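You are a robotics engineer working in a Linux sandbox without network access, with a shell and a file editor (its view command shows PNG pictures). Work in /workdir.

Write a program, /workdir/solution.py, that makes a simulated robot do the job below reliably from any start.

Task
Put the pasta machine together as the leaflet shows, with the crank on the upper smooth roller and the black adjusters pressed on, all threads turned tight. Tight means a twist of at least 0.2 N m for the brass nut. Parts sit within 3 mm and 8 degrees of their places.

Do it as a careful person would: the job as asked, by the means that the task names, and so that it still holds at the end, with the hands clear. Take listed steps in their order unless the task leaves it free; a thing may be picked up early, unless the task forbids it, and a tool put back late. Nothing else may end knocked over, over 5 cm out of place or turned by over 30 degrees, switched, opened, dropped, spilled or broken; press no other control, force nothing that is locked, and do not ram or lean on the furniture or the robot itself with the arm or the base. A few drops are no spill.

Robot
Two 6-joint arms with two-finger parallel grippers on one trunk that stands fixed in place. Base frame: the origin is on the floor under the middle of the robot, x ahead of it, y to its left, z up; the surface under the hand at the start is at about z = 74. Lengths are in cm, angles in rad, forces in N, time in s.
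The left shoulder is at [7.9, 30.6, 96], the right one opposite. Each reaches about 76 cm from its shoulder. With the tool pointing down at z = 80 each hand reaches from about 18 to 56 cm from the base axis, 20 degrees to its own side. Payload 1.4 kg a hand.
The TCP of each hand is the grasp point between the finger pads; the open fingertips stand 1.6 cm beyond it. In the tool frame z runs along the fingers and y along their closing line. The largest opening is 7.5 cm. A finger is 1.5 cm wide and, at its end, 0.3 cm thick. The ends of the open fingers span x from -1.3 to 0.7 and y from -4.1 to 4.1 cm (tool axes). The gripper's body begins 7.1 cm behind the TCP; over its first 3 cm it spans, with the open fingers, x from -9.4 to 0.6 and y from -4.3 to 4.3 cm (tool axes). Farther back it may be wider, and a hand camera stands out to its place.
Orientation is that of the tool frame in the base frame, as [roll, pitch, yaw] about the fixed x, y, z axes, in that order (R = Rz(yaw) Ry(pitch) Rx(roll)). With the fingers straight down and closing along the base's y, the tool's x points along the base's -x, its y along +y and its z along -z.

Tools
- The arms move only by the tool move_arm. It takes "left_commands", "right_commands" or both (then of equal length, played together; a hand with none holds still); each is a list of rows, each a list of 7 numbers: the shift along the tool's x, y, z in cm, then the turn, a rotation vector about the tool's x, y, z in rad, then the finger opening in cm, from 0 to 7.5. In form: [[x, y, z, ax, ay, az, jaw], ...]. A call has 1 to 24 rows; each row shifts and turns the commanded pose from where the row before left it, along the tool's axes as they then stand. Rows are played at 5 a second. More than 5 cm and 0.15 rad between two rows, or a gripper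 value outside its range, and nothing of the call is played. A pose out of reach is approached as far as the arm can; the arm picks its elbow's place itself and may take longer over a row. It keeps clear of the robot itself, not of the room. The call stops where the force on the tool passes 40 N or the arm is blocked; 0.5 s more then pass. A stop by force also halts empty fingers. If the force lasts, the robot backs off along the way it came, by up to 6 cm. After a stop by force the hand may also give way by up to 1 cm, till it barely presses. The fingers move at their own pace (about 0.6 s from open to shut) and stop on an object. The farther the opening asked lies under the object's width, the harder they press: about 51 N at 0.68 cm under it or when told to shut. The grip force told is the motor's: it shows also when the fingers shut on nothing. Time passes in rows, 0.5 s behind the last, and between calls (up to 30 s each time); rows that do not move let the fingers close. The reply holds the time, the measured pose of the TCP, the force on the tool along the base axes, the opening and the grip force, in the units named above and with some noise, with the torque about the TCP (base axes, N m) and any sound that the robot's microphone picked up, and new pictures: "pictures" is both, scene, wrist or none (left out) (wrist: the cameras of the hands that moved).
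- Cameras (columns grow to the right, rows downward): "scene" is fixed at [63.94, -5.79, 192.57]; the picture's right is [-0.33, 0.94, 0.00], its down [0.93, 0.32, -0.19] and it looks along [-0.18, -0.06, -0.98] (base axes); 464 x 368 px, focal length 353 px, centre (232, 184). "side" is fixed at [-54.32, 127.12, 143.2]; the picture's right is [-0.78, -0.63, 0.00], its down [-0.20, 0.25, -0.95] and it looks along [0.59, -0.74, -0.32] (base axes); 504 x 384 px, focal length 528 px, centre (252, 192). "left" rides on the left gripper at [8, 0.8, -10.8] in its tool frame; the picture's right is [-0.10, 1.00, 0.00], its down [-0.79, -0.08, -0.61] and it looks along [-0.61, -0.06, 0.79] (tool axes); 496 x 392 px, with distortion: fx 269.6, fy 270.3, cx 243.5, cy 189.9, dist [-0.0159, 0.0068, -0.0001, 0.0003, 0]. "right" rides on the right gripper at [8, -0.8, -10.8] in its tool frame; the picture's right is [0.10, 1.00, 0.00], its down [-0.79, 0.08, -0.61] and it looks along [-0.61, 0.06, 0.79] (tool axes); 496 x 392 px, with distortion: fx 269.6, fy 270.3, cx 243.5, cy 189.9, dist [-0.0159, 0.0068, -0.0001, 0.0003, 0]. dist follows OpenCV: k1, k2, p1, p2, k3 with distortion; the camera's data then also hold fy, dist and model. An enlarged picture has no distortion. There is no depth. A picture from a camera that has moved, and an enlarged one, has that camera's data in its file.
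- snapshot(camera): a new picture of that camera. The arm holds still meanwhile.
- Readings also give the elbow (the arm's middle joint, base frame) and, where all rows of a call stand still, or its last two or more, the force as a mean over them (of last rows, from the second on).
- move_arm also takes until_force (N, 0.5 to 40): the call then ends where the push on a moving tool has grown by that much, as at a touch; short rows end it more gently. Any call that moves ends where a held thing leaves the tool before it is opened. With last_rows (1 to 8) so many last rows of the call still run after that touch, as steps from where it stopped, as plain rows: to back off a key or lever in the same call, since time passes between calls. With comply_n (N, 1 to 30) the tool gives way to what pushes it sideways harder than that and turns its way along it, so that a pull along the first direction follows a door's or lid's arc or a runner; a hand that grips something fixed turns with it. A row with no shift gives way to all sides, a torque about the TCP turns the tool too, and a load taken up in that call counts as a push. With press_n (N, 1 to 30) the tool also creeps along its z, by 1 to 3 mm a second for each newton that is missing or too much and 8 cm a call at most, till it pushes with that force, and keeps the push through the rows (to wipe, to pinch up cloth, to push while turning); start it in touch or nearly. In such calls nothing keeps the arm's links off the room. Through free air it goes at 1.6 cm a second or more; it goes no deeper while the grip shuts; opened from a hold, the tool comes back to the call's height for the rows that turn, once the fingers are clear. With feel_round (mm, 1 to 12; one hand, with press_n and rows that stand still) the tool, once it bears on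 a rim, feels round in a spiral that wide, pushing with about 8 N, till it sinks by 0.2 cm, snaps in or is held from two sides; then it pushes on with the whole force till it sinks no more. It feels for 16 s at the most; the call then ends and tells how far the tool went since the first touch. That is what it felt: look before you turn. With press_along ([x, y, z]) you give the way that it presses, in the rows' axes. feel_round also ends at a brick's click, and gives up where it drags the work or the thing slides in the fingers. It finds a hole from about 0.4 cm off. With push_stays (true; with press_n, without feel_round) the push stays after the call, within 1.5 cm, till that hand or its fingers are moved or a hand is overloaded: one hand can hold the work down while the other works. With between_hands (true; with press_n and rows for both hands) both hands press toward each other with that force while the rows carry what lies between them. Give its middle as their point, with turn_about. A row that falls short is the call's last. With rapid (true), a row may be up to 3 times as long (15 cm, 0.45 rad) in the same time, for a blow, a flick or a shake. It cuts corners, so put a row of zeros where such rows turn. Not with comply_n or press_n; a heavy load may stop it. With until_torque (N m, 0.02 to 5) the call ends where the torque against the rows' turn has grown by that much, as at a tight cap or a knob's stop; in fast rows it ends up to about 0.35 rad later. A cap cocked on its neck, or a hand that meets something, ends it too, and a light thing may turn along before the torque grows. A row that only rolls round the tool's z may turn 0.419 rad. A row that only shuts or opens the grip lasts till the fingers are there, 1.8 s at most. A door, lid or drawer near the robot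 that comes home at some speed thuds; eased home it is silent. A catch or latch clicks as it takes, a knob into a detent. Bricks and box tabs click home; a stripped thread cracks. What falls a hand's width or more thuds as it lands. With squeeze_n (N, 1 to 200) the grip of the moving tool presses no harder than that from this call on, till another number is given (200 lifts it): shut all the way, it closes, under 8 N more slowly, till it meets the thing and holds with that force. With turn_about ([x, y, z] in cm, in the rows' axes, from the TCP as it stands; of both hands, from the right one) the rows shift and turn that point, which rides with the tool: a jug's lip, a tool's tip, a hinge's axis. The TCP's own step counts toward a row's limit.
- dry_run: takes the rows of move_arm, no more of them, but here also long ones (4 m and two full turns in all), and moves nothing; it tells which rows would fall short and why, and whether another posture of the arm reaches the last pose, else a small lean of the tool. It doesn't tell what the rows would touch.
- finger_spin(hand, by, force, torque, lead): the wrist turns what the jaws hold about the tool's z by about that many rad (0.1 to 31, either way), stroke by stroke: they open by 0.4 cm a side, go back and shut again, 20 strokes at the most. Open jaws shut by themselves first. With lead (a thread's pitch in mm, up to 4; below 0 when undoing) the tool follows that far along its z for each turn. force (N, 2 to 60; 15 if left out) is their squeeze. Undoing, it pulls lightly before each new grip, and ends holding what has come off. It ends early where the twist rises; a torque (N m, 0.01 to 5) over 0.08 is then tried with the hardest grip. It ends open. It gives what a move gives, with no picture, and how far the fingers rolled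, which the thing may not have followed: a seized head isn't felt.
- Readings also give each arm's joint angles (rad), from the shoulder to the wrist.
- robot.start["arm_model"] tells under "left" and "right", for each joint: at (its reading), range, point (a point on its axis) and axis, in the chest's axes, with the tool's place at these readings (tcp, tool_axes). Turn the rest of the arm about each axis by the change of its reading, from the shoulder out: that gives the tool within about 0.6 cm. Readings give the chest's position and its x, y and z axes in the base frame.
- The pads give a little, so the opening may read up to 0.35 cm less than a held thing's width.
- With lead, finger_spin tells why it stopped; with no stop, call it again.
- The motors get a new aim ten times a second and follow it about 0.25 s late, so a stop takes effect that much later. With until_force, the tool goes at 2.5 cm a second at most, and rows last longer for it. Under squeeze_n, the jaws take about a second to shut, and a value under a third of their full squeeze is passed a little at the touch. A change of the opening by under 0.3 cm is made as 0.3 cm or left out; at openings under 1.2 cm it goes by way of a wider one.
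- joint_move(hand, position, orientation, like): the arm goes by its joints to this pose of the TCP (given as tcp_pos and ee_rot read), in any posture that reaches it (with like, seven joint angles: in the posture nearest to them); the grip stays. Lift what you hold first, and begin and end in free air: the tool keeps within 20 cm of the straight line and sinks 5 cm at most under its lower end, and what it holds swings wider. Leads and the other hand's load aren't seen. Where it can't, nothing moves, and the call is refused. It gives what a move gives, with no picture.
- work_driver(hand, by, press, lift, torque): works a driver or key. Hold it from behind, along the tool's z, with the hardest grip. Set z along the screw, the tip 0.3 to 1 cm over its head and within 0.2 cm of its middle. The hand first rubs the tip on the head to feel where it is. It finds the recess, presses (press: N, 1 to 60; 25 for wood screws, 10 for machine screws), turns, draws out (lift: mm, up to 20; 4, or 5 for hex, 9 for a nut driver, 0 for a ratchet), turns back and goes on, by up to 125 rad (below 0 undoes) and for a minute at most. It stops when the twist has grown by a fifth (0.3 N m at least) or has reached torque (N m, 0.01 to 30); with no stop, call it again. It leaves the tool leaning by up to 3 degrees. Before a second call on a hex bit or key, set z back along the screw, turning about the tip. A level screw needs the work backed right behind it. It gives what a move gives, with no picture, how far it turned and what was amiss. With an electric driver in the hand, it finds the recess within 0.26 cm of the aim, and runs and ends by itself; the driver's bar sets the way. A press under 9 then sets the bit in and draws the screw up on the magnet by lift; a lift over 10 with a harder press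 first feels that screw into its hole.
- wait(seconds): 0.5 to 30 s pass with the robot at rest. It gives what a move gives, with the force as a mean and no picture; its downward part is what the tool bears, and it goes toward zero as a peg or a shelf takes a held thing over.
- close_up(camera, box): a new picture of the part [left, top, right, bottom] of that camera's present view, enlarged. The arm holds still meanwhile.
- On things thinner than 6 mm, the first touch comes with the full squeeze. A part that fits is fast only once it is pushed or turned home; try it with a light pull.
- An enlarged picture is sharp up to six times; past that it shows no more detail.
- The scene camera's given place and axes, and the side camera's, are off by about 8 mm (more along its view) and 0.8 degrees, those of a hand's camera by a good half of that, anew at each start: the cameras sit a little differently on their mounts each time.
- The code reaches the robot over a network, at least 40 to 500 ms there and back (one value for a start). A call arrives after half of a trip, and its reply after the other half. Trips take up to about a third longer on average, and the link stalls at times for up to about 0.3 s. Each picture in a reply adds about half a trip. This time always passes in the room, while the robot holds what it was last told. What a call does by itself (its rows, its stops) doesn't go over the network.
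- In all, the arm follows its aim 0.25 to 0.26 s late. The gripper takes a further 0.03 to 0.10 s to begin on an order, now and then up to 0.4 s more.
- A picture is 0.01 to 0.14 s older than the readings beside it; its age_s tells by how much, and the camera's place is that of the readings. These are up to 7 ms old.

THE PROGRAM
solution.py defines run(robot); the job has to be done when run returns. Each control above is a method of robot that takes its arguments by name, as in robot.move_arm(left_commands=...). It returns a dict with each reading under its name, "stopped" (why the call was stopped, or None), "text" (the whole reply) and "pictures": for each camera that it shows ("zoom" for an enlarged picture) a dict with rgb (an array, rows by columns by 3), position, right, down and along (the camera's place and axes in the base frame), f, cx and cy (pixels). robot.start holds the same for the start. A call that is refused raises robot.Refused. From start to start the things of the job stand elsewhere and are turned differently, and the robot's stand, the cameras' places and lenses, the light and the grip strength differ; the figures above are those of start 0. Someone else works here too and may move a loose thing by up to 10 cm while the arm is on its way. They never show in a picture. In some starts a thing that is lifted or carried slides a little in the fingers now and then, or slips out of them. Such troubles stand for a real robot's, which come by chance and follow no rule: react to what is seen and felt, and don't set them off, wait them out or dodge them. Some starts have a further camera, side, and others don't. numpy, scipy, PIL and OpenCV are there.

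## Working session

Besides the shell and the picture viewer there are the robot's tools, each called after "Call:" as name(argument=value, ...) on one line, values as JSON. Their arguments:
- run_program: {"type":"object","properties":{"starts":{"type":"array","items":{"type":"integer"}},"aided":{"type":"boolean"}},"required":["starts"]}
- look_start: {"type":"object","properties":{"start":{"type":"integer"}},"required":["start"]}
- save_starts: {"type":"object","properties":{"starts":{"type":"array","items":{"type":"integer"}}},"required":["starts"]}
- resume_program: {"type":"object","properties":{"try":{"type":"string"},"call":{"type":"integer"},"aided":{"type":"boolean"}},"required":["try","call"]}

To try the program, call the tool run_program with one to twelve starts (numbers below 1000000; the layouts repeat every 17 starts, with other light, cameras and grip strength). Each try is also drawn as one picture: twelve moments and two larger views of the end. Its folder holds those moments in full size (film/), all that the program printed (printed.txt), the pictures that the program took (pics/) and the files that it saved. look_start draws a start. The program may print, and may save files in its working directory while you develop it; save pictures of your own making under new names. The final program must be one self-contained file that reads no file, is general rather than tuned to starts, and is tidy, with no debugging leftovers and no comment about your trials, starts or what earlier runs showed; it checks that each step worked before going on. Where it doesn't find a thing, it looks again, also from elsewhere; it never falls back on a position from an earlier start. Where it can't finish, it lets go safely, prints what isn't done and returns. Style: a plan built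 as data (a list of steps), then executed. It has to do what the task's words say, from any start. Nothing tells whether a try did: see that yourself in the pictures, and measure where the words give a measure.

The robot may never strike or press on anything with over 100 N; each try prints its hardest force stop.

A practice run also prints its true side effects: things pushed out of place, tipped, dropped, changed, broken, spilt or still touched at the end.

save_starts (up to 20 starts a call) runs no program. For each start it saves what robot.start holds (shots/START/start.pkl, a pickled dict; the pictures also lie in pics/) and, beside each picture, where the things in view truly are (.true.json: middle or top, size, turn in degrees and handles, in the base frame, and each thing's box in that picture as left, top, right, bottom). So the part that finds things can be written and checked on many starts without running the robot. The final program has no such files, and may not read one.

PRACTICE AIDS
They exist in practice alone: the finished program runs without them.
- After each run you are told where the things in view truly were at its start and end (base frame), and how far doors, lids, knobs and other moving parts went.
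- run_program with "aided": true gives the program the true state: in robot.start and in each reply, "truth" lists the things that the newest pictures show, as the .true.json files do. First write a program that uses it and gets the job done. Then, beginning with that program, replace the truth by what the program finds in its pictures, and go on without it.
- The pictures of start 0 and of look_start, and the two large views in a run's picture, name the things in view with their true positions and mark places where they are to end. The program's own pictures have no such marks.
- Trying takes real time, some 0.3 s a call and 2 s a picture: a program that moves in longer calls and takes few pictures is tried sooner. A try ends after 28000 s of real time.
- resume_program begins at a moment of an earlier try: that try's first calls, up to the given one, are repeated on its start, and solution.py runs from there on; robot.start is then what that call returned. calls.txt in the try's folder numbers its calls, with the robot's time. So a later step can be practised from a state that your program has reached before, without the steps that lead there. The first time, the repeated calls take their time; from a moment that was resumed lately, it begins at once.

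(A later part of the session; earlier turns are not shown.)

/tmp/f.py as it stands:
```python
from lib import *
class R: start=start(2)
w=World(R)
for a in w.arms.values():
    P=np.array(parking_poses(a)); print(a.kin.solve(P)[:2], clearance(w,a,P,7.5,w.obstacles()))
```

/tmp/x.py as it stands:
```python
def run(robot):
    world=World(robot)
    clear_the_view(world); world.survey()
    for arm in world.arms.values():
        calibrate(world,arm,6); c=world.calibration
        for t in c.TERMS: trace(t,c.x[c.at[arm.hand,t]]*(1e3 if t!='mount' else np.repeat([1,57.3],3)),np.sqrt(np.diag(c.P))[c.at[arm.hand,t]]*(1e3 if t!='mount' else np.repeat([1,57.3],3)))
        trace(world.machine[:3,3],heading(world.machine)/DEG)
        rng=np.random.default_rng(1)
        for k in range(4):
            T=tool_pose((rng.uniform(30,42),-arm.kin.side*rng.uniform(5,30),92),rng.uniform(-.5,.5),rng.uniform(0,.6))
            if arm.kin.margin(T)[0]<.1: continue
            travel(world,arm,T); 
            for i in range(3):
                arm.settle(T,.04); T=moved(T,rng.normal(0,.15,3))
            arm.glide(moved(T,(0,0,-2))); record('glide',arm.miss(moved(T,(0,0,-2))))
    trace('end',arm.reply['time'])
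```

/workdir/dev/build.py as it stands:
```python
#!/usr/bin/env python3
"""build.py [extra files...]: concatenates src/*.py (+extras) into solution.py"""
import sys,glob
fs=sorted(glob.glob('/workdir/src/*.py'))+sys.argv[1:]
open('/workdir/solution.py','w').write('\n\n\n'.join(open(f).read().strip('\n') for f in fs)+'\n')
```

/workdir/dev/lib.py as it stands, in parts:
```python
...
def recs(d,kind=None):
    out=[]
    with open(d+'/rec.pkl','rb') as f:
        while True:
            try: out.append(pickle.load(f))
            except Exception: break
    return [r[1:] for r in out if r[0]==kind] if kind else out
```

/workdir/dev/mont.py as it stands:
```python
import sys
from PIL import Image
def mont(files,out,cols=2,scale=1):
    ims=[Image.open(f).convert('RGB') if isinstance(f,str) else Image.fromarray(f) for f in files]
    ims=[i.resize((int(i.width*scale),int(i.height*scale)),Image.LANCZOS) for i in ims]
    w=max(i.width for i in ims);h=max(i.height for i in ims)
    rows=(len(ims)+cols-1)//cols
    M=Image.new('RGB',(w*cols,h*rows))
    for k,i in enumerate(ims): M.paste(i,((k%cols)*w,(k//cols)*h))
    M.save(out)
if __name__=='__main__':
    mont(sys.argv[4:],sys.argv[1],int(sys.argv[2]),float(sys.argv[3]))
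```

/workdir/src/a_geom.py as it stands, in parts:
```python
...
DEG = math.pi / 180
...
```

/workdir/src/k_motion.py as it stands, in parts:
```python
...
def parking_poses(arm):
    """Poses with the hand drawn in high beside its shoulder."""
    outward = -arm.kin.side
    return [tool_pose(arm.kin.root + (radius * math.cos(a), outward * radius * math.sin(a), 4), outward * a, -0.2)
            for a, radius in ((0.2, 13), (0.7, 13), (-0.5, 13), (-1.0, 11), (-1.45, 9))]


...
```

Call:
run_program(starts=[19,21,29])

```text
start 19: the program crashed; ended at 8 s after 14 calls; force stops 0; side effects: none; picture: runs/013_start19/film.png
truly, at the start (base frame, cm): machine base middle [45.5, 2.8, 80.6], turned -90.0 degrees; smooth roller middle [35.2, 31.5, 76.6], turned -90.0 degrees; ribbed roller middle [41.7, 31.5, 76.6], turned -90.0 degrees; smooth roller middle [48.2, 31.5, 76.6], turned -90.0 degrees; ribbed roller middle [28.7, 31.5, 76.6], turned -90.0 degrees; slide block middle [33.7, 13.7, 75.0], turned -24.0 degrees; slide block middle [27.6, 16.7, 75.0], turned 135.0 degrees; side frame middle [58.3, -24.1, 79.9], turned -115.0 degrees; top bar middle [29.6, -15.5, 75.1], turned -116.0 degrees; slide block middle [32.9, 7.6, 75.0], turned 166.0 degrees; slide block middle [41.1, -12.7, 75.0], turned -22.0 degrees; side frame middle [55.3, -30.5, 79.9], turned -115.0 degrees; top bar middle [38.1, -38.4, 75.1], turned -19.0 degrees; gear guard middle [58.0, 26.8, 79.4], turned -10.0 degrees; crank handle middle [29.5, -2.8, 75.0], turned -91.0 degrees; brass nut middle [58.1, 4.0, 74.9], turned 162.0 degrees
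truly, at the end (base frame, cm): machine base middle [45.5, 2.8, 80.6], turned -90.0 degrees; smooth roller middle [35.2, 31.5, 76.6], turned -90.0 degrees; ribbed roller middle [41.7, 31.5, 76.6], turned -90.0 degrees; smooth roller middle [48.2, 31.5, 76.6], turned -90.0 degrees; ribbed roller middle [28.7, 31.5, 76.6], turned -90.0 degrees; slide block middle [33.7, 13.7, 75.0], turned -24.0 degrees; slide block middle [27.6, 16.7, 75.0], turned 135.0 degrees; side frame middle [58.3, -24.1, 79.9], turned -115.0 degrees; top bar middle [29.6, -15.5, 75.1], turned -116.0 degrees; slide block middle [32.9, 7.6, 75.0], turned 166.0 degrees; slide block middle [41.1, -12.7, 75.0], turned -22.0 degrees; side frame middle [55.3, -30.5, 79.9], turned -115.0 degrees; top bar middle [38.1, -38.4, 75.1], turned -19.0 degrees; gear guard middle [58.0, 26.8, 79.4], turned -10.0 degrees; crank handle middle [29.5, -2.8, 75.0], turned -91.0 degrees; brass nut middle [58.1, 4.0, 74.9], turned 162.0 degrees
Traceback (most recent call last):
  File "solution.py", line 1637, in run
    clear_the_view(world); world.survey()
                           ~~~~~~~~~~~~^^
  File "solution.py", line 1371, in survey
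    self.find_machine(view, allowed)
    ~~~~~~~~~~~~~~~~~^^^^^^^^^^^^^^^
  File "solution.py", line 1393, in find_machine
    self.sight_machine(None, view)
    ~~~~~~~~~~~~~~~~~~^^^^^^^^^^^^
  File "solution.py", line 1412, in sight_machine
    support, seen = align(view, camera, marks, hiding, apply(self.machine, (0, 0, 4)))
                    ~~~~~^^^^^^^^^^^^^^^^^^^^^^^^^^^^^^^^^^^^^^^^^^^^^^^^^^^^^^^^^^^^^
  File "solution.py", line 1456, in align
    starts = [T for _, T in sorted(ranked, key=lambda item: -item[0])[:3]] + [stated] * (doubt < 10)
                                                                             ~~~~~~~~~^~~~~~~~~~~~~~
TypeError: can't multiply sequence by non-int of type 'numpy.bool'

start 21: the program crashed; ended at 15 s after 15 calls; force stops 0; side effects: none; picture: runs/013_start21/film.png
truly, at the start (base frame, cm): machine base middle [45.9, 8.5, 80.6], turned -90.0 degrees; smooth roller middle [38.0, 37.9, 76.6], turned -94.0 degrees; ribbed roller middle [63.4, 20.7, 75.3], turned -91.0 degrees; smooth roller middle [54.6, 40.0, 75.5], turned -113.0 degrees; ribbed roller middle [31.6, 38.3, 76.6], turned -94.0 degrees; slide block middle [45.7, 25.0, 75.0], turned -81.0 degrees; slide block middle [34.6, 16.6, 75.0], turned 17.0 degrees; side frame middle [61.1, -19.9, 79.9], turned -94.0 degrees; top bar middle [38.3, -37.2, 75.1], turned 103.0 degrees; slide block middle [25.4, 17.3, 75.0], turned 92.0 degrees; slide block middle [56.9, 19.3, 75.0], turned 120.0 degrees; side frame middle [60.6, -26.9, 79.9], turned -94.0 degrees; top bar middle [24.4, -30.5, 75.1], turned 2.0 degrees; gear guard middle [60.5, -3.7, 79.4], turned -130.0 degrees; crank handle middle [31.4, 6.2, 75.0], turned -107.0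 degrees; brass nut middle [46.0, -14.6, 74.9], turned -11.0 degrees
truly, at the end (base frame, cm): machine base middle [45.9, 8.5, 80.6], turned -90.0 degrees; smooth roller middle [38.0, 37.9, 76.6], turned -94.0 degrees; ribbed roller middle [63.4, 20.7, 75.3], turned -91.0 degrees; smooth roller middle [54.6, 40.0, 75.5], turned -113.0 degrees; ribbed roller middle [31.6, 38.3, 76.6], turned -94.0 degrees; slide block middle [45.7, 25.0, 75.0], turned -81.0 degrees; slide block middle [34.6, 16.6, 75.0], turned 17.0 degrees; side frame middle [61.1, -19.9, 79.9], turned -94.0 degrees; top bar middle [38.3, -37.2, 75.1], turned 103.0 degrees; slide block middle [25.4, 17.3, 75.0], turned 92.0 degrees; slide block middle [56.9, 19.3, 75.0], turned 120.0 degrees; side frame middle [60.6, -26.9, 79.9], turned -94.0 degrees; top bar middle [24.4, -30.5, 75.1], turned 2.0 degrees; gear guard middle [60.5, -3.7, 79.4], turned -130.0 degrees; crank handle middle [31.4, 6.2, 75.0], turned -107.0 degrees; brass nut middle [46.0, -14.6, 74.9], turned -11.0 degrees
Traceback (most recent call last):
  File "solution.py", line 1637, in run
    clear_the_view(world); world.survey()
                           ~~~~~~~~~~~~^^
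  File "solution.py", line 1371, in survey
    self.find_machine(view, allowed)
    ~~~~~~~~~~~~~~~~~^^^^^^^^^^^^^^^
  File "solution.py", line 1393, in find_machine
    self.sight_machine(None, view)
    ~~~~~~~~~~~~~~~~~~^^^^^^^^^^^^
  File "solution.py", line 1412, in sight_machine
    support, seen = align(view, camera, marks, hiding, apply(self.machine, (0, 0, 4)))
                    ~~~~~^^^^^^^^^^^^^^^^^^^^^^^^^^^^^^^^^^^^^^^^^^^^^^^^^^^^^^^^^^^^^
  File "solution.py", line 1456, in align
    starts = [T for _, T in sorted(ranked, key=lambda item: -item[0])[:3]] + [stated] * (doubt < 10)
                                                                             ~~~~~~~~~^~~~~~~~~~~~~~
TypeError: can't multiply sequence by non-int of type 'numpy.bool'

start 29: the program crashed; ended at 10 s after 16 calls; force stops 0; side effects: none; picture: runs/013_start29/film.png
truly, at the start (base frame, cm): machine base middle [62.1, 6.4, 80.6], turned 72.0 degrees; smooth roller middle [46.5, 42.7, 76.6], turned -85.0 degrees; ribbed roller middle [53.0, 43.3, 76.6], turned -85.0 degrees; smooth roller middle [59.4, 43.8, 76.6], turned -85.0 degrees; ribbed roller middle [40.0, 42.2, 76.6], turned -85.0 degrees; slide block middle [34.4, 40.8, 75.0], turned 123.0 degrees; slide block middle [39.6, -0.9, 75.0], turned 174.0 degrees; side frame middle [58.4, -14.6, 79.9], turned -81.0 degrees; top bar middle [62.5, -16.9, 75.9], turned 98.0 degrees; slide block middle [34.6, 45.7, 75.0], turned 154.0 degrees; slide block middle [55.6, 23.7, 75.0], turned -176.0 degrees; side frame middle [59.5, -21.5, 79.9], turned -81.0 degrees; top bar middle [40.0, -15.9, 76.3], turned -61.0 degrees; gear guard middle [73.7, 34.7, 79.4], turned -73.0 degrees; crank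 handle middle [40.5, 8.1, 75.0], turned -122.0 degrees; brass nut middle [47.2, 21.7, 74.9], turned 149.0 degrees
truly, at the end (base frame, cm): machine base middle [62.1, 6.4, 80.6], turned 72.0 degrees; smooth roller middle [46.5, 42.7, 76.6], turned -85.0 degrees; ribbed roller middle [53.0, 43.3, 76.6], turned -85.0 degrees; smooth roller middle [59.4, 43.8, 76.6], turned -85.0 degrees; ribbed roller middle [40.0, 42.2, 76.6], turned -85.0 degrees; slide block middle [34.4, 40.8, 75.0], turned 123.0 degrees; slide block middle [39.6, -0.9, 75.0], turned 174.0 degrees; side frame middle [58.4, -14.6, 79.9], turned -81.0 degrees; top bar middle [62.5, -16.9, 75.9], turned 98.0 degrees; slide block middle [34.6, 45.7, 75.0], turned 154.0 degrees; slide block middle [55.6, 23.7, 75.0], turned -176.0 degrees; side frame middle [59.5, -21.5, 79.9], turned -81.0 degrees; top bar middle [40.0, -15.9, 76.3], turned -61.0 degrees; gear guard middle [73.7, 34.7, 79.4], turned -73.0 degrees; crank handle middle [40.5, 8.1, 75.0], turned -122.0 degrees; brass nut middle [47.2, 21.7, 74.9], turned 149.0 degrees
Traceback (most recent call last):
  File "solution.py", line 1637, in run
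    clear_the_view(world); world.survey()
                           ~~~~~~~~~~~~^^
  File "solution.py", line 1371, in survey
    self.find_machine(view, allowed)
    ~~~~~~~~~~~~~~~~~^^^^^^^^^^^^^^^
  File "solution.py", line 1393, in find_machine
    self.sight_machine(None, view)
    ~~~~~~~~~~~~~~~~~~^^^^^^^^^^^^
  File "solution.py", line 1412, in sight_machine
    support, seen = align(view, camera, marks, hiding, apply(self.machine, (0, 0, 4)))
                    ~~~~~^^^^^^^^^^^^^^^^^^^^^^^^^^^^^^^^^^^^^^^^^^^^^^^^^^^^^^^^^^^^^
  File "solution.py", line 1456, in align
    starts = [T for _, T in sorted(ranked, key=lambda item: -item[0])[:3]] + [stated] * (doubt < 10)
                                                                             ~~~~~~~~~^~~~~~~~~~~~~~
TypeError: can't multiply sequence by non-int of type 'numpy.bool'
```

```bash
cd /workdir; cat runs/013_start21/log.txt | cut -c1-220
```

```text
(no output)
```

```bash
cd /workdir; python3 - <<'E'
p='/workdir/src/k_motion.py'; s=open(p).read()
s=s.replace('''4), outward * a, -0.2)
            for a, radius in ((0.2, 13), (0.7, 13), (-0.5, 13), (-1.0, 11), (-1.45, 9))]''','''4), outward * a, 0.1)
            for a, radius in ((0.2, 18), (0.7, 18), (-0.5, 18), (-1.0, 16), (-1.45, 15))]''')
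open(p,'w').write(s)
p='/workdir/src/j_world.py'; s=open(p).read()
s=s.replace("[stated] * (doubt < 10)","[stated] * int(doubt < 10)")
open(p,'w').write(s)
E
cat > dev/trace.py <<'E'
import pickle, sys, os, traceback
np.set_printoptions(precision=2,suppress=True,linewidth=200)
cv2.setNumThreads(1)
_LOG=open('log.txt','w',buffering=1); _REC=open('rec.pkl','wb'); _T0=time.time(); _N=[0,0,0.0]
def trace(*a): print('c%d p%d t%.0f'%tuple(_N),*a,file=_LOG)
def record(*a): pickle.dump(a,_REC); _REC.flush()
class Counted:
    def __init__(s,r): s.r=r; s.start=r.start; s.Refused=r.Refused
    def __getattr__(s,n):
        def call(**k):
            _N[0]+=1; out=getattr(s.r,n)(**k); _N[1]+=bool(out.get('pictures')); _N[2]=out.get('time',_N[2]); return out
        return call
def _names():
    d={id(v):k for k,v in globals().items() if isinstance(v,(type,Kind,Shape)) and getattr(v,'__module__',__name__)==__name__}
    d.update({id(v.shape):k+'.shape' for k,v in globals().items() if isinstance(v,Kind)}); return d
def checkpoint(world,tag):
    names=_names()
    class P(pickle.Pickler):
        def persistent_id(s,o): return 'ROBOT' if o is world.robot else names.get(id(o))
        def reducer_override(s,o):
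            return (getattr,(type(o),'__new__')) if False else NotImplemented
    with open('state_%d.pkl'%_N[0],'wb') as f: P(f,protocol=1).dump(world)
    trace('CHECKPOINT',tag,'real %.0f cpu %.0f'%(time.time()-_T0,time.process_time()))
def restore(robot,f):
    class U(pickle.Unpickler):
        def persistent_load(s,n): return robot if n=='ROBOT' else eval(n)
    return U(open(f,'rb')).load()
def run(robot):
    try: main(Counted(robot))
    except Exception: trace(traceback.format_exc()); print('CRASH')
    trace('END real %.0f cpu %.0f'%(time.time()-_T0,time.process_time()))
E
sed -i 's/^def run(robot)/def main(robot)/; s/^        trace(world.machine\[:3,3\],heading(world.machine)\/DEG)/&; checkpoint(world,"cal")/' /tmp/x.py
cat >> dev/lib.py <<'E'
def restore(robot,f):
    class U(pickle.Unpickler):
        def persistent_load(s,n): return robot if n=='ROBOT' else eval(n)
    return U(open(f,'rb')).load()
def checkpoint(*a): pass
E
python3 dev/build.py dev/trace.py /tmp/x.py; cd dev; python3 - < /tmp/f.py | tail -1
```

```text
       [ 1.45 , -0.386,  2.042,  1.386,  1.571, -0.   ]]), array([0.189, 0.189, 0.189, 0.165, 0.15 ])) [2.95 2.95 2.95 2.95 2.95]
```

Call:
run_program(starts=[21])

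```text
start 21: the program ran to its end; ended at 276 s after 170 calls; force stops 0; side effects: none; picture: runs/014_start21/film.png
truly, at the start (base frame, cm): machine base middle [45.9, 8.5, 80.6], turned -90.0 degrees; smooth roller middle [38.0, 37.9, 76.6], turned -94.0 degrees; ribbed roller middle [63.4, 20.7, 75.3], turned -91.0 degrees; smooth roller middle [54.6, 40.0, 75.5], turned -113.0 degrees; ribbed roller middle [31.6, 38.3, 76.6], turned -94.0 degrees; slide block middle [45.7, 25.0, 75.0], turned -81.0 degrees; slide block middle [34.6, 16.6, 75.0], turned 17.0 degrees; side frame middle [61.1, -19.9, 79.9], turned -94.0 degrees; top bar middle [38.3, -37.2, 75.1], turned 103.0 degrees; slide block middle [25.4, 17.3, 75.0], turned 92.0 degrees; slide block middle [56.9, 19.3, 75.0], turned 120.0 degrees; side frame middle [60.6, -26.9, 79.9], turned -94.0 degrees; top bar middle [24.4, -30.5, 75.1], turned 2.0 degrees; gear guard middle [60.5, -3.7, 79.4], turned -130.0 degrees; crank handle middle [31.4, 6.2, 75.0], turned -107.0 degrees; brass nut middle [46.0, -14.6, 74.9], turned -11.0 degrees
truly, at the end (base frame, cm): machine base middle [45.9, 8.5, 80.6], turned -90.0 degrees; smooth roller middle [38.0, 37.9, 76.6], turned -94.0 degrees; ribbed roller middle [63.4, 20.7, 75.3], turned -91.0 degrees; smooth roller middle [54.6, 40.0, 75.5], turned -113.0 degrees; ribbed roller middle [31.6, 38.3, 76.6], turned -94.0 degrees; slide block middle [45.7, 25.0, 75.0], turned -81.0 degrees; slide block middle [34.6, 16.6, 75.0], turned 17.0 degrees; side frame middle [61.1, -19.9, 79.9], turned -94.0 degrees; top bar middle [38.3, -37.2, 75.1], turned 103.0 degrees; slide block middle [25.4, 17.3, 75.0], turned 92.0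 degrees; slide block middle [56.9, 19.3, 75.0], turned 120.0 degrees; side frame middle [60.6, -26.9, 79.9], turned -94.0 degrees; top bar middle [24.4, -30.5, 75.1], turned 2.0 degrees; gear guard middle [60.5, -3.7, 79.4], turned -130.0 degrees; crank handle middle [31.4, 6.2, 75.0], turned -107.0 degrees; brass nut middle [46.0, -14.6, 74.9], turned -11.0 degrees
```

```bash
cd /workdir; cat runs/014_start21/log.txt | cut -c1-220; head -5 runs/014_start21/calls.txt; ls runs/014_start21/pics | tail -2
```

```text
c15 p11 t10 sight None support 0.88 seen 891 strain 3.2 [ 2.01  0.31 -2.52] [-0.36  0.65 -0.02]
c15 p11 t10 survey gear guard [([60.0, -2.4, 79.5], -129, np.float64(0.81))]
c15 p11 t10 survey side frame [([60.7, -18.7, 79.8], 86, np.float64(0.85)), ([60.3, -25.7, 79.8], 86, np.float64(0.82))]
c15 p11 t10 survey ribbed roller [([62.4, 22.0, 76.1], -91, np.float64(0.68)), ([30.4, 39.5, 75.9], -94, np.float64(0.55))]
c15 p11 t10 survey smooth roller [([37.6, 39.1, 75.8], -94, np.float64(0.81)), ([53.9, 41.2, 75.5], -112, np.float64(0.76))]
c15 p11 t10 survey top bar [([24.0, -29.0, 75.7], 2, np.float64(0.91)), ([47.1, 21.3, 75.7], 90, np.float64(0.58))]
c15 p11 t10 survey crank []
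c15 p11 t10 survey slide block [([56.2, 20.7, 75.1], 120, np.float64(0.86)), ([45.0, 26.2, 75.1], 100, np.float64(0.86)), ([34.0, 17.8, 75.1], 17, np.float64(0.84)), ([24.9, 18.5, 75.1], 92, np.float64(0.76))]
c15 p11 t10 survey brass nut [([45.5, -13.3, 75.0], 0, np.float64(0.95)), ([35.2, -10.9, 75.0], 0, np.float64(0.91))]
c15 p11 t10 survey adjuster [([48.5, -6.5, 75.2], 165, np.float64(0.78)), ([40.1, -10.3, 75.2], 88, np.float64(0.72))]
c15 p11 t10 survey roller rack [([40.6, 39.6, 75.6], 86, np.float64(0.58))]
c15 p11 t10 survey frame rack [([60.1, -22.2, 74.9], 83, np.float64(0.51))]
c15 p11 t10 survey bar rack [([32.9, -19.1, 74.7], 90, np.float64(0.84))]
c18 p12 t33 sight left support 0.84 seen 765 strain 1.1 [-0.29  1.05  0.63] [-0.04 -0.18  0.57]
c20 p13 t39 sight left support 0.83 seen 761 strain 3.4 [-0.37  0.51 -0.39] [ 0.05  0.5  -0.61]
c22 p14 t44 sight left support 0.77 seen 788 strain 2.7 [ 0.23 -0.12 -0.01] [-0.03 -0.16 -0.15]
c24 p15 t50 sight left support 0.76 seen 769 strain 1.6 [ 0.05 -0.15  0.1 ] [-0.02 -0.18  0.03]
c27 p16 t58 sight left support 0.84 seen 768 strain 6.0 [-0.11  0.11 -0.1 ] [0.13 0.07 0.15]
c30 p17 t66 sight left support 0.83 seen 785 strain 3.8 [0.12 0.07 0.1 ] [-0.13 -0.07  0.05]
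c30 p17 t66 offset [ -9.04 -12.01   9.39   4.29  -4.83  -2.34] [14.1   4.2   5.25  4.61  1.36  6.86]
c30 p17 t66 mount [ 0.04 -0.26 -0.09  0.15 -0.21  0.09] [0.04 0.09 0.08 0.09 0.08 0.37]
c30 p17 t66 play [2.   1.47 1.02 2.65 1.42 0.41] [0.79 1.2  1.2  0.95 0.88 0.94]
c30 p17 t66 flex [0.35 0.65 0.37 3.78 1.01 1.38] [0.3  0.29 0.27 1.35 1.43 1.49]
c30 p17 t66 drift [-0.41 -0.51 -0.6  -0.53 -0.44  0.71] [0.72 0.92 0.89 1.34 1.24 1.32]
c30 p17 t66 [45.65  7.01 73.97] -89.56477456191769
c30 p17 t66 CHECKPOINT cal real 57 cpu 10
c93 p18 t158 sight right support 0.87 seen 800 strain 0.6 [-0.19  0.53  0.03] [-0.19 -0.22 -0.3 ]
c96 p19 t166 sight right support 0.78 seen 814 strain 6.7 [ 0.49  0.19 -0.13] [-0.99  0.44  0.28]
c98 p20 t169 sight right support 0.77 seen 839 strain 1.4 [-0.17 -0.02 -0.02] [ 0.32 -0.23 -0.02]
c101 p21 t176 sight right support 0.76 seen 748 strain 9.6 [-0.23 -0.25 -0.21] [-0.02  0.43  0.18]
c103 p22 t181 sight right support 0.74 seen 878 strain 2.7 [-0.01  0.06  0.03] [-0.01 -0.14 -0.2 ]
c105 p23 t186 sight right support 0.78 seen 825 strain 3.9 [-0.05  0.   -0.12] [ 0.04  0.17 -0.06]
c105 p23 t186 offset [  1.04   5.09 -11.73   7.02  -4.52  -1.52] [2.13 4.81 5.6  3.49 1.57 6.9 ]
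c105 p23 t186 mount [ 0.03  0.16  0.48  0.19 -0.03 -0.05] [0.04 0.09 0.09 0.09 0.08 0.38]
c105 p23 t186 play [2.97 1.51 0.97 1.54 1.96 0.53] [0.72 1.2  1.2  0.95 0.93 0.9 ]
c105 p23 t186 flex [0.41 0.65 0.34 3.61 1.48 1.43] [0.3  0.26 0.27 1.41 1.44 1.49]
c105 p23 t186 drift [ 0.04  0.72  0.4  -0.18 -0.78  0.54] [0.7  0.88 0.92 1.25 1.33 1.34]
c105 p23 t186 [45.77  7.12 73.88] -89.254477383523
c105 p23 t186 CHECKPOINT cal real 137 cpu 11
c170 p23 t276 end 276.1
c170 p23 t276 END real 198 cpu 12
1 4.0 s move_arm
2 5.1 s joint_move
3 8.9 s move_arm
4 9.9 s joint_move
5 10.3 s snapshot
129_zoom.json
129_zoom.png
```

```bash
cd /workdir/dev; cat > /tmp/f.py <<'E'
from lib import *
np.set_printoptions(precision=1)
R=recs('../runs/014_start21'); n=0
for r in R:
    if r[0]=='friction' and r[1]=='right':
        _,h,q,way,own,lead,pred,mv,err,ln,rest=r; n+=1
        if 8<n<42: print(ln,'want',(mv+err)*1e3,'err',err*1e3,'lead',lead*1e3)
    if r[0]=='settle' and r[1]=='right' and 8<n<42: print('      ->',r[2],r[3]*10,'%.2f'%(r[4]/DEG))
print([np.round(r[1]*10,1).tolist() for r in R if r[0]=='glide'])
E
python3 - < /tmp/f.py
```

```text
1 want [ -2.5   2.    8.7 -10.1  -1.3  -4.4] err [-0.5  2.3 -2.6  4.3  0.4 -1.3] lead [ -9.1  18.3   9.6 -18.8 -15.4 -16. ]
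      -> 0 [-0.3 -0.3 -0.1] 0.26
1 want [-0.5  2.3 -2.6  4.3  0.4 -1.3] err [-1.3 -3.2  3.5 -1.   0.5  3.8] lead [ -1.5  15.3 -22.1  18.4  -0.1 -11.9]
      -> 1 [-0.6 -0.4 -0.1] 0.30
1 want [-1.3 -3.2  3.5 -1.   0.5  3.8] err [ 3.3 -1.2  2.2 -1.2  1.   1.8] lead [ -5.7 -18.   12.4 -20.7   0.2  12.8]
      -> 2 [-0.4  0.9 -0.3] 0.08
1 want [ 3.3 -1.2  2.2 -1.2  1.   1.8] err [ 3.4 -1.5  2.   0.9  1.1 -3.3] lead [  9.9 -19.3  13.9 -19.6  16.2   9.5]
      -> 3 [-0.8  0.6 -0.3] 0.38
1 want [ 3.4 -1.5  2.   0.9  1.1 -3.3] err [-0.4  8.  -2.6  0.8  0.8 -1.3] lead [  9.1 -11.4  10.8  19.3  16.9 -14.2]
      -> 4 [ 0.3 -0.3 -1.4] 0.38
1 want [ 1.6 14.9 -5.  -3.2  1.8  0.5] err [ 1.5 -7.5  0.8 -3.2  1.9 -0.8] lead [ 10.7   9.1 -21.8 -22.8  18.5  -2.9]
      -> 0 [0.8 0.2 2.2] 0.57
1 want [ 1.5 -7.5  0.8 -3.2  1.9 -0.8] err [-2.5 -3.6  1.6  4.2 -1.7  0.2] lead [  7.7 -19.2  -4.4 -18.2  16.1 -13.5]
      -> 1 [-1.3 -0.6  0.1] 0.19
1 want [-2.5 -3.6  1.6  4.2 -1.7  0.2] err [ 1.3 -2.3  1.4 -3.5 -0.1 -1.1] lead [ -5.7 -20.9  12.8  15.9 -15.5  -2.6]
      -> 2 [0.4 0.4 0.5] 0.27
1 want [ 1.3 -2.3  1.4 -3.5 -0.1 -1.1] err [ 1.4  2.1  1.5 -5.4  1.4  0.5] lead [  9.9 -18.5  14.  -24.3   2.  -12.9]
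      -> 3 [ 0.7  0.3 -0.6] 0.12
1 want [ 1.4  2.1  1.5 -5.4  1.4  0.5] err [-1.9  2.4  0.1  1.8 -0.1 -1. ] lead [  7.5  13.   13.7 -21.5  16.5  -2.5]
      -> 4 [-0.5 -0.7 -0.9] 0.27
1 want [-0.2  5.7 -4.5  3.5  0.7  0.5] err [ 3.7  5.2 -3.8  1.8  2.9  2.6] lead [  3.6  17.9 -26.   18.3   2.5   0.8]
      -> 0 [ 0.5  0.8 -0.3] 0.16
1 want [ 3.7  5.2 -3.8  1.8  2.9  2.6] err [0.5 0.7 0.3 2.2 1.  1.3] lead [  8.8  17.2 -25.3  20.1  17.5  12. ]
      -> 1 [-0.6 -0.  -0.5] 0.18
1 want [0.5 0.7 0.3 2.2 1.  1.3] err [ 0.4  0.7  0.4 -1.2  1.   1.2] lead [ 1.2 -1.1 -5.9 18.3 18.1 13. ]
      -> 2 [ 0.2  0.  -0.2] 0.07
4 want [  3.5  31.5  63.1 -94.    2.5   4. ] err [ 3.  -1.1 -2.9  0.2  2.8  3. ] lead [ 10.8  16.1  10.4 -21.4  20.   14.9]
7 want [ 317.2  632.2 -912.4  720.8 -212.7   73.7] err [-6.   4.1 -5.2  8.6 -1.6 -7.2] lead [  4.7  28.7 -29.3  24.9 -16.7   7.4]
1 want [-6.   4.1 -5.2  8.6 -1.6 -7.2] err [-0.8 -6.7 10.5 -7.8  5.1 -2.8] lead [ -7.5  22.3 -18.8  17.2 -11.7 -13.9]
      -> 0 [-0.1 -1.4 -0.2] 0.39
1 want [-0.8 -6.7 10.5 -7.8  5.1 -2.8] err [-2.5 -2.2 -1.2  5.4 -0.2  2.3] lead [ -2.1 -31.6   9.7 -12.5  15.2 -11.5]
      -> 1 [-0.4 -1.1  1.2] 0.29
1 want [-2.5 -2.2 -1.2  5.4 -0.2  2.3] err [ 1.5 -1.1  2.4  2.8  2.   1.6] lead [ -6.  -32.8 -22.6  21.3   2.7   9.7]
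      -> 2 [-1.3 -0.3 -0.1] 0.25
1 want [ 1.5 -1.1  2.4  2.8  2.   1.6] err [ 1.3  4.5 -3.4  1.1 -0.4  1.5] lead [  6.5 -28.4   6.4  21.9  14.8  10.9]
      -> 3 [ 0.2  0.8 -0.8] 0.12
1 want [ 1.3  4.5 -3.4  1.1 -0.4  1.5] err [ 0.8 -5.4 -0.7 -1.2  0.9  1.6] lead [  7.   18.7 -23.5  20.3   1.8  12. ]
      -> 4 [0.6 0.5 2. ] 0.43
1 want [-1.4 -8.9  6.2 -4.6  0.7 -0.6] err [-0.1 -8.5  7.  -2.6  0.  -1.1] lead [ -6.6 -37.7  14.1 -15.8   0.1  -0.7]
      -> 0 [-0.8 -0.5  1.4] 0.24
1 want [-0.1 -8.5  7.  -2.6  0.  -1.1] err [ 2.5  8.  -8.8  9.3  0.2  2. ] lead [  1.4 -27.5   4.3  -6.5   0.8 -10. ]
      -> 1 [-0.6  0.8 -0.6] 0.48
1 want [ 2.5  8.  -8.8  9.3  0.2  2. ] err [ 0.   7.9 -8.1  6.5  1.2  1.5] lead [  6.7  27.4 -31.3  26.4   1.4  12.9]
      -> 2 [ 0.4  0.  -0.8] 0.37
1 want [ 0.   7.9 -8.1  6.5  1.2  1.5] err [ 0.5 -1.   2.9 -1.8 -0.3  1.4] lead [  0.3  25.6 -27.4  23.8  14.6  14. ]
      -> 3 [-0.4  0.2 -0.3] 0.05
1 want [ 0.5 -1.   2.9 -1.8 -0.3  1.4] err [ 2.2 -1.1  3.6 -5.   1.2 -2.6] lead [  0.9 -30.4  12.2 -17.2   1.6  10.9]
      -> 4 [-0.   0.6 -0.5] 0.32
1 want [ 1.3 -2.7 -1.8  1.9  1.1 -3.6] err [-0.8 -0.6 11.5 -7.9 -0.5 -2.8] lead [  6.  -31.  -16.7  16.5  14.1 -13.1]
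      -> 0 [-0.9 -0.8 -2.6] 0.21
1 want [-0.8 -0.6 11.5 -7.9 -0.5 -2.8] err [ 1.  -1.1 -2.7  3.1  0.2  1.1] lead [  0.7  -3.1   9.1 -13.5   0.7 -11.5]
      -> 1 [-0.1  0.4  1.1] 0.04
1 want [ 1.  -1.1 -2.7  3.1  0.2  1.1] err [-1.2 -0.1 -2.6  6.6  1.3  0.5] lead [  5.2 -31.1 -26.2  24.    1.1  12.3]
      -> 2 [-0.5 -1.   0.8] 0.26
1 want [-1.2 -0.1 -2.6  6.6  1.3  0.5] err [-1.3 -0.8 -1.  -0.7 -0.4 -0.1] lead [ -7.9  -3.5 -26.7  22.2  13.9  -0.3]
      -> 3 [ 0.6 -0.2  0.5] 0.16
1 want [-1.3 -0.8 -1.  -0.7 -0.4 -0.1] err [ 0.1  3.2  3.1 -2.9 -0.1 -0. ] lead [ -7.6 -28.2 -23.4   2.5   0.2   0.2]
      -> 4 [-0.3 -0.1 -1.9] 0.20
4 want [-10.7  15.5  76.1 -88.5  -0.9 -10.8] err [-0.3 -7.   7.9 -7.4 -2.1  2.5] lead [ -8.   19.   17.3 -21.4 -15.9  -9.3]
8 want [ 237.1 -387.7  472.6 -359.1  443.7  449.9] err [ 1.1 -0.2 -1.3  2.3  7.9  2.1] lead [  6.9 -23.1  15.4 -19.6  22.9  14. ]
1 want [ 1.1 -0.2 -1.3  2.3  7.9  2.1] err [ 0.2 -0.5 -1.8  4.4  0.3  0.2] lead [  7.1  -2.5 -26.6  24.   22.7  14. ]
      -> 0 [-0.4 -0.3  0.5] 0.12
[[-0.6, 0.4, -0.0], [-0.8, -0.8, -1.3], [2.0, -1.5, 2.6], [-0.8, 0.8, -0.2], [1.0, 0.7, 1.3], [-0.1, 0.3, 0.6], [-0.1, 0.6, -0.1], [-1.0, 0.1, 1.1]]
```

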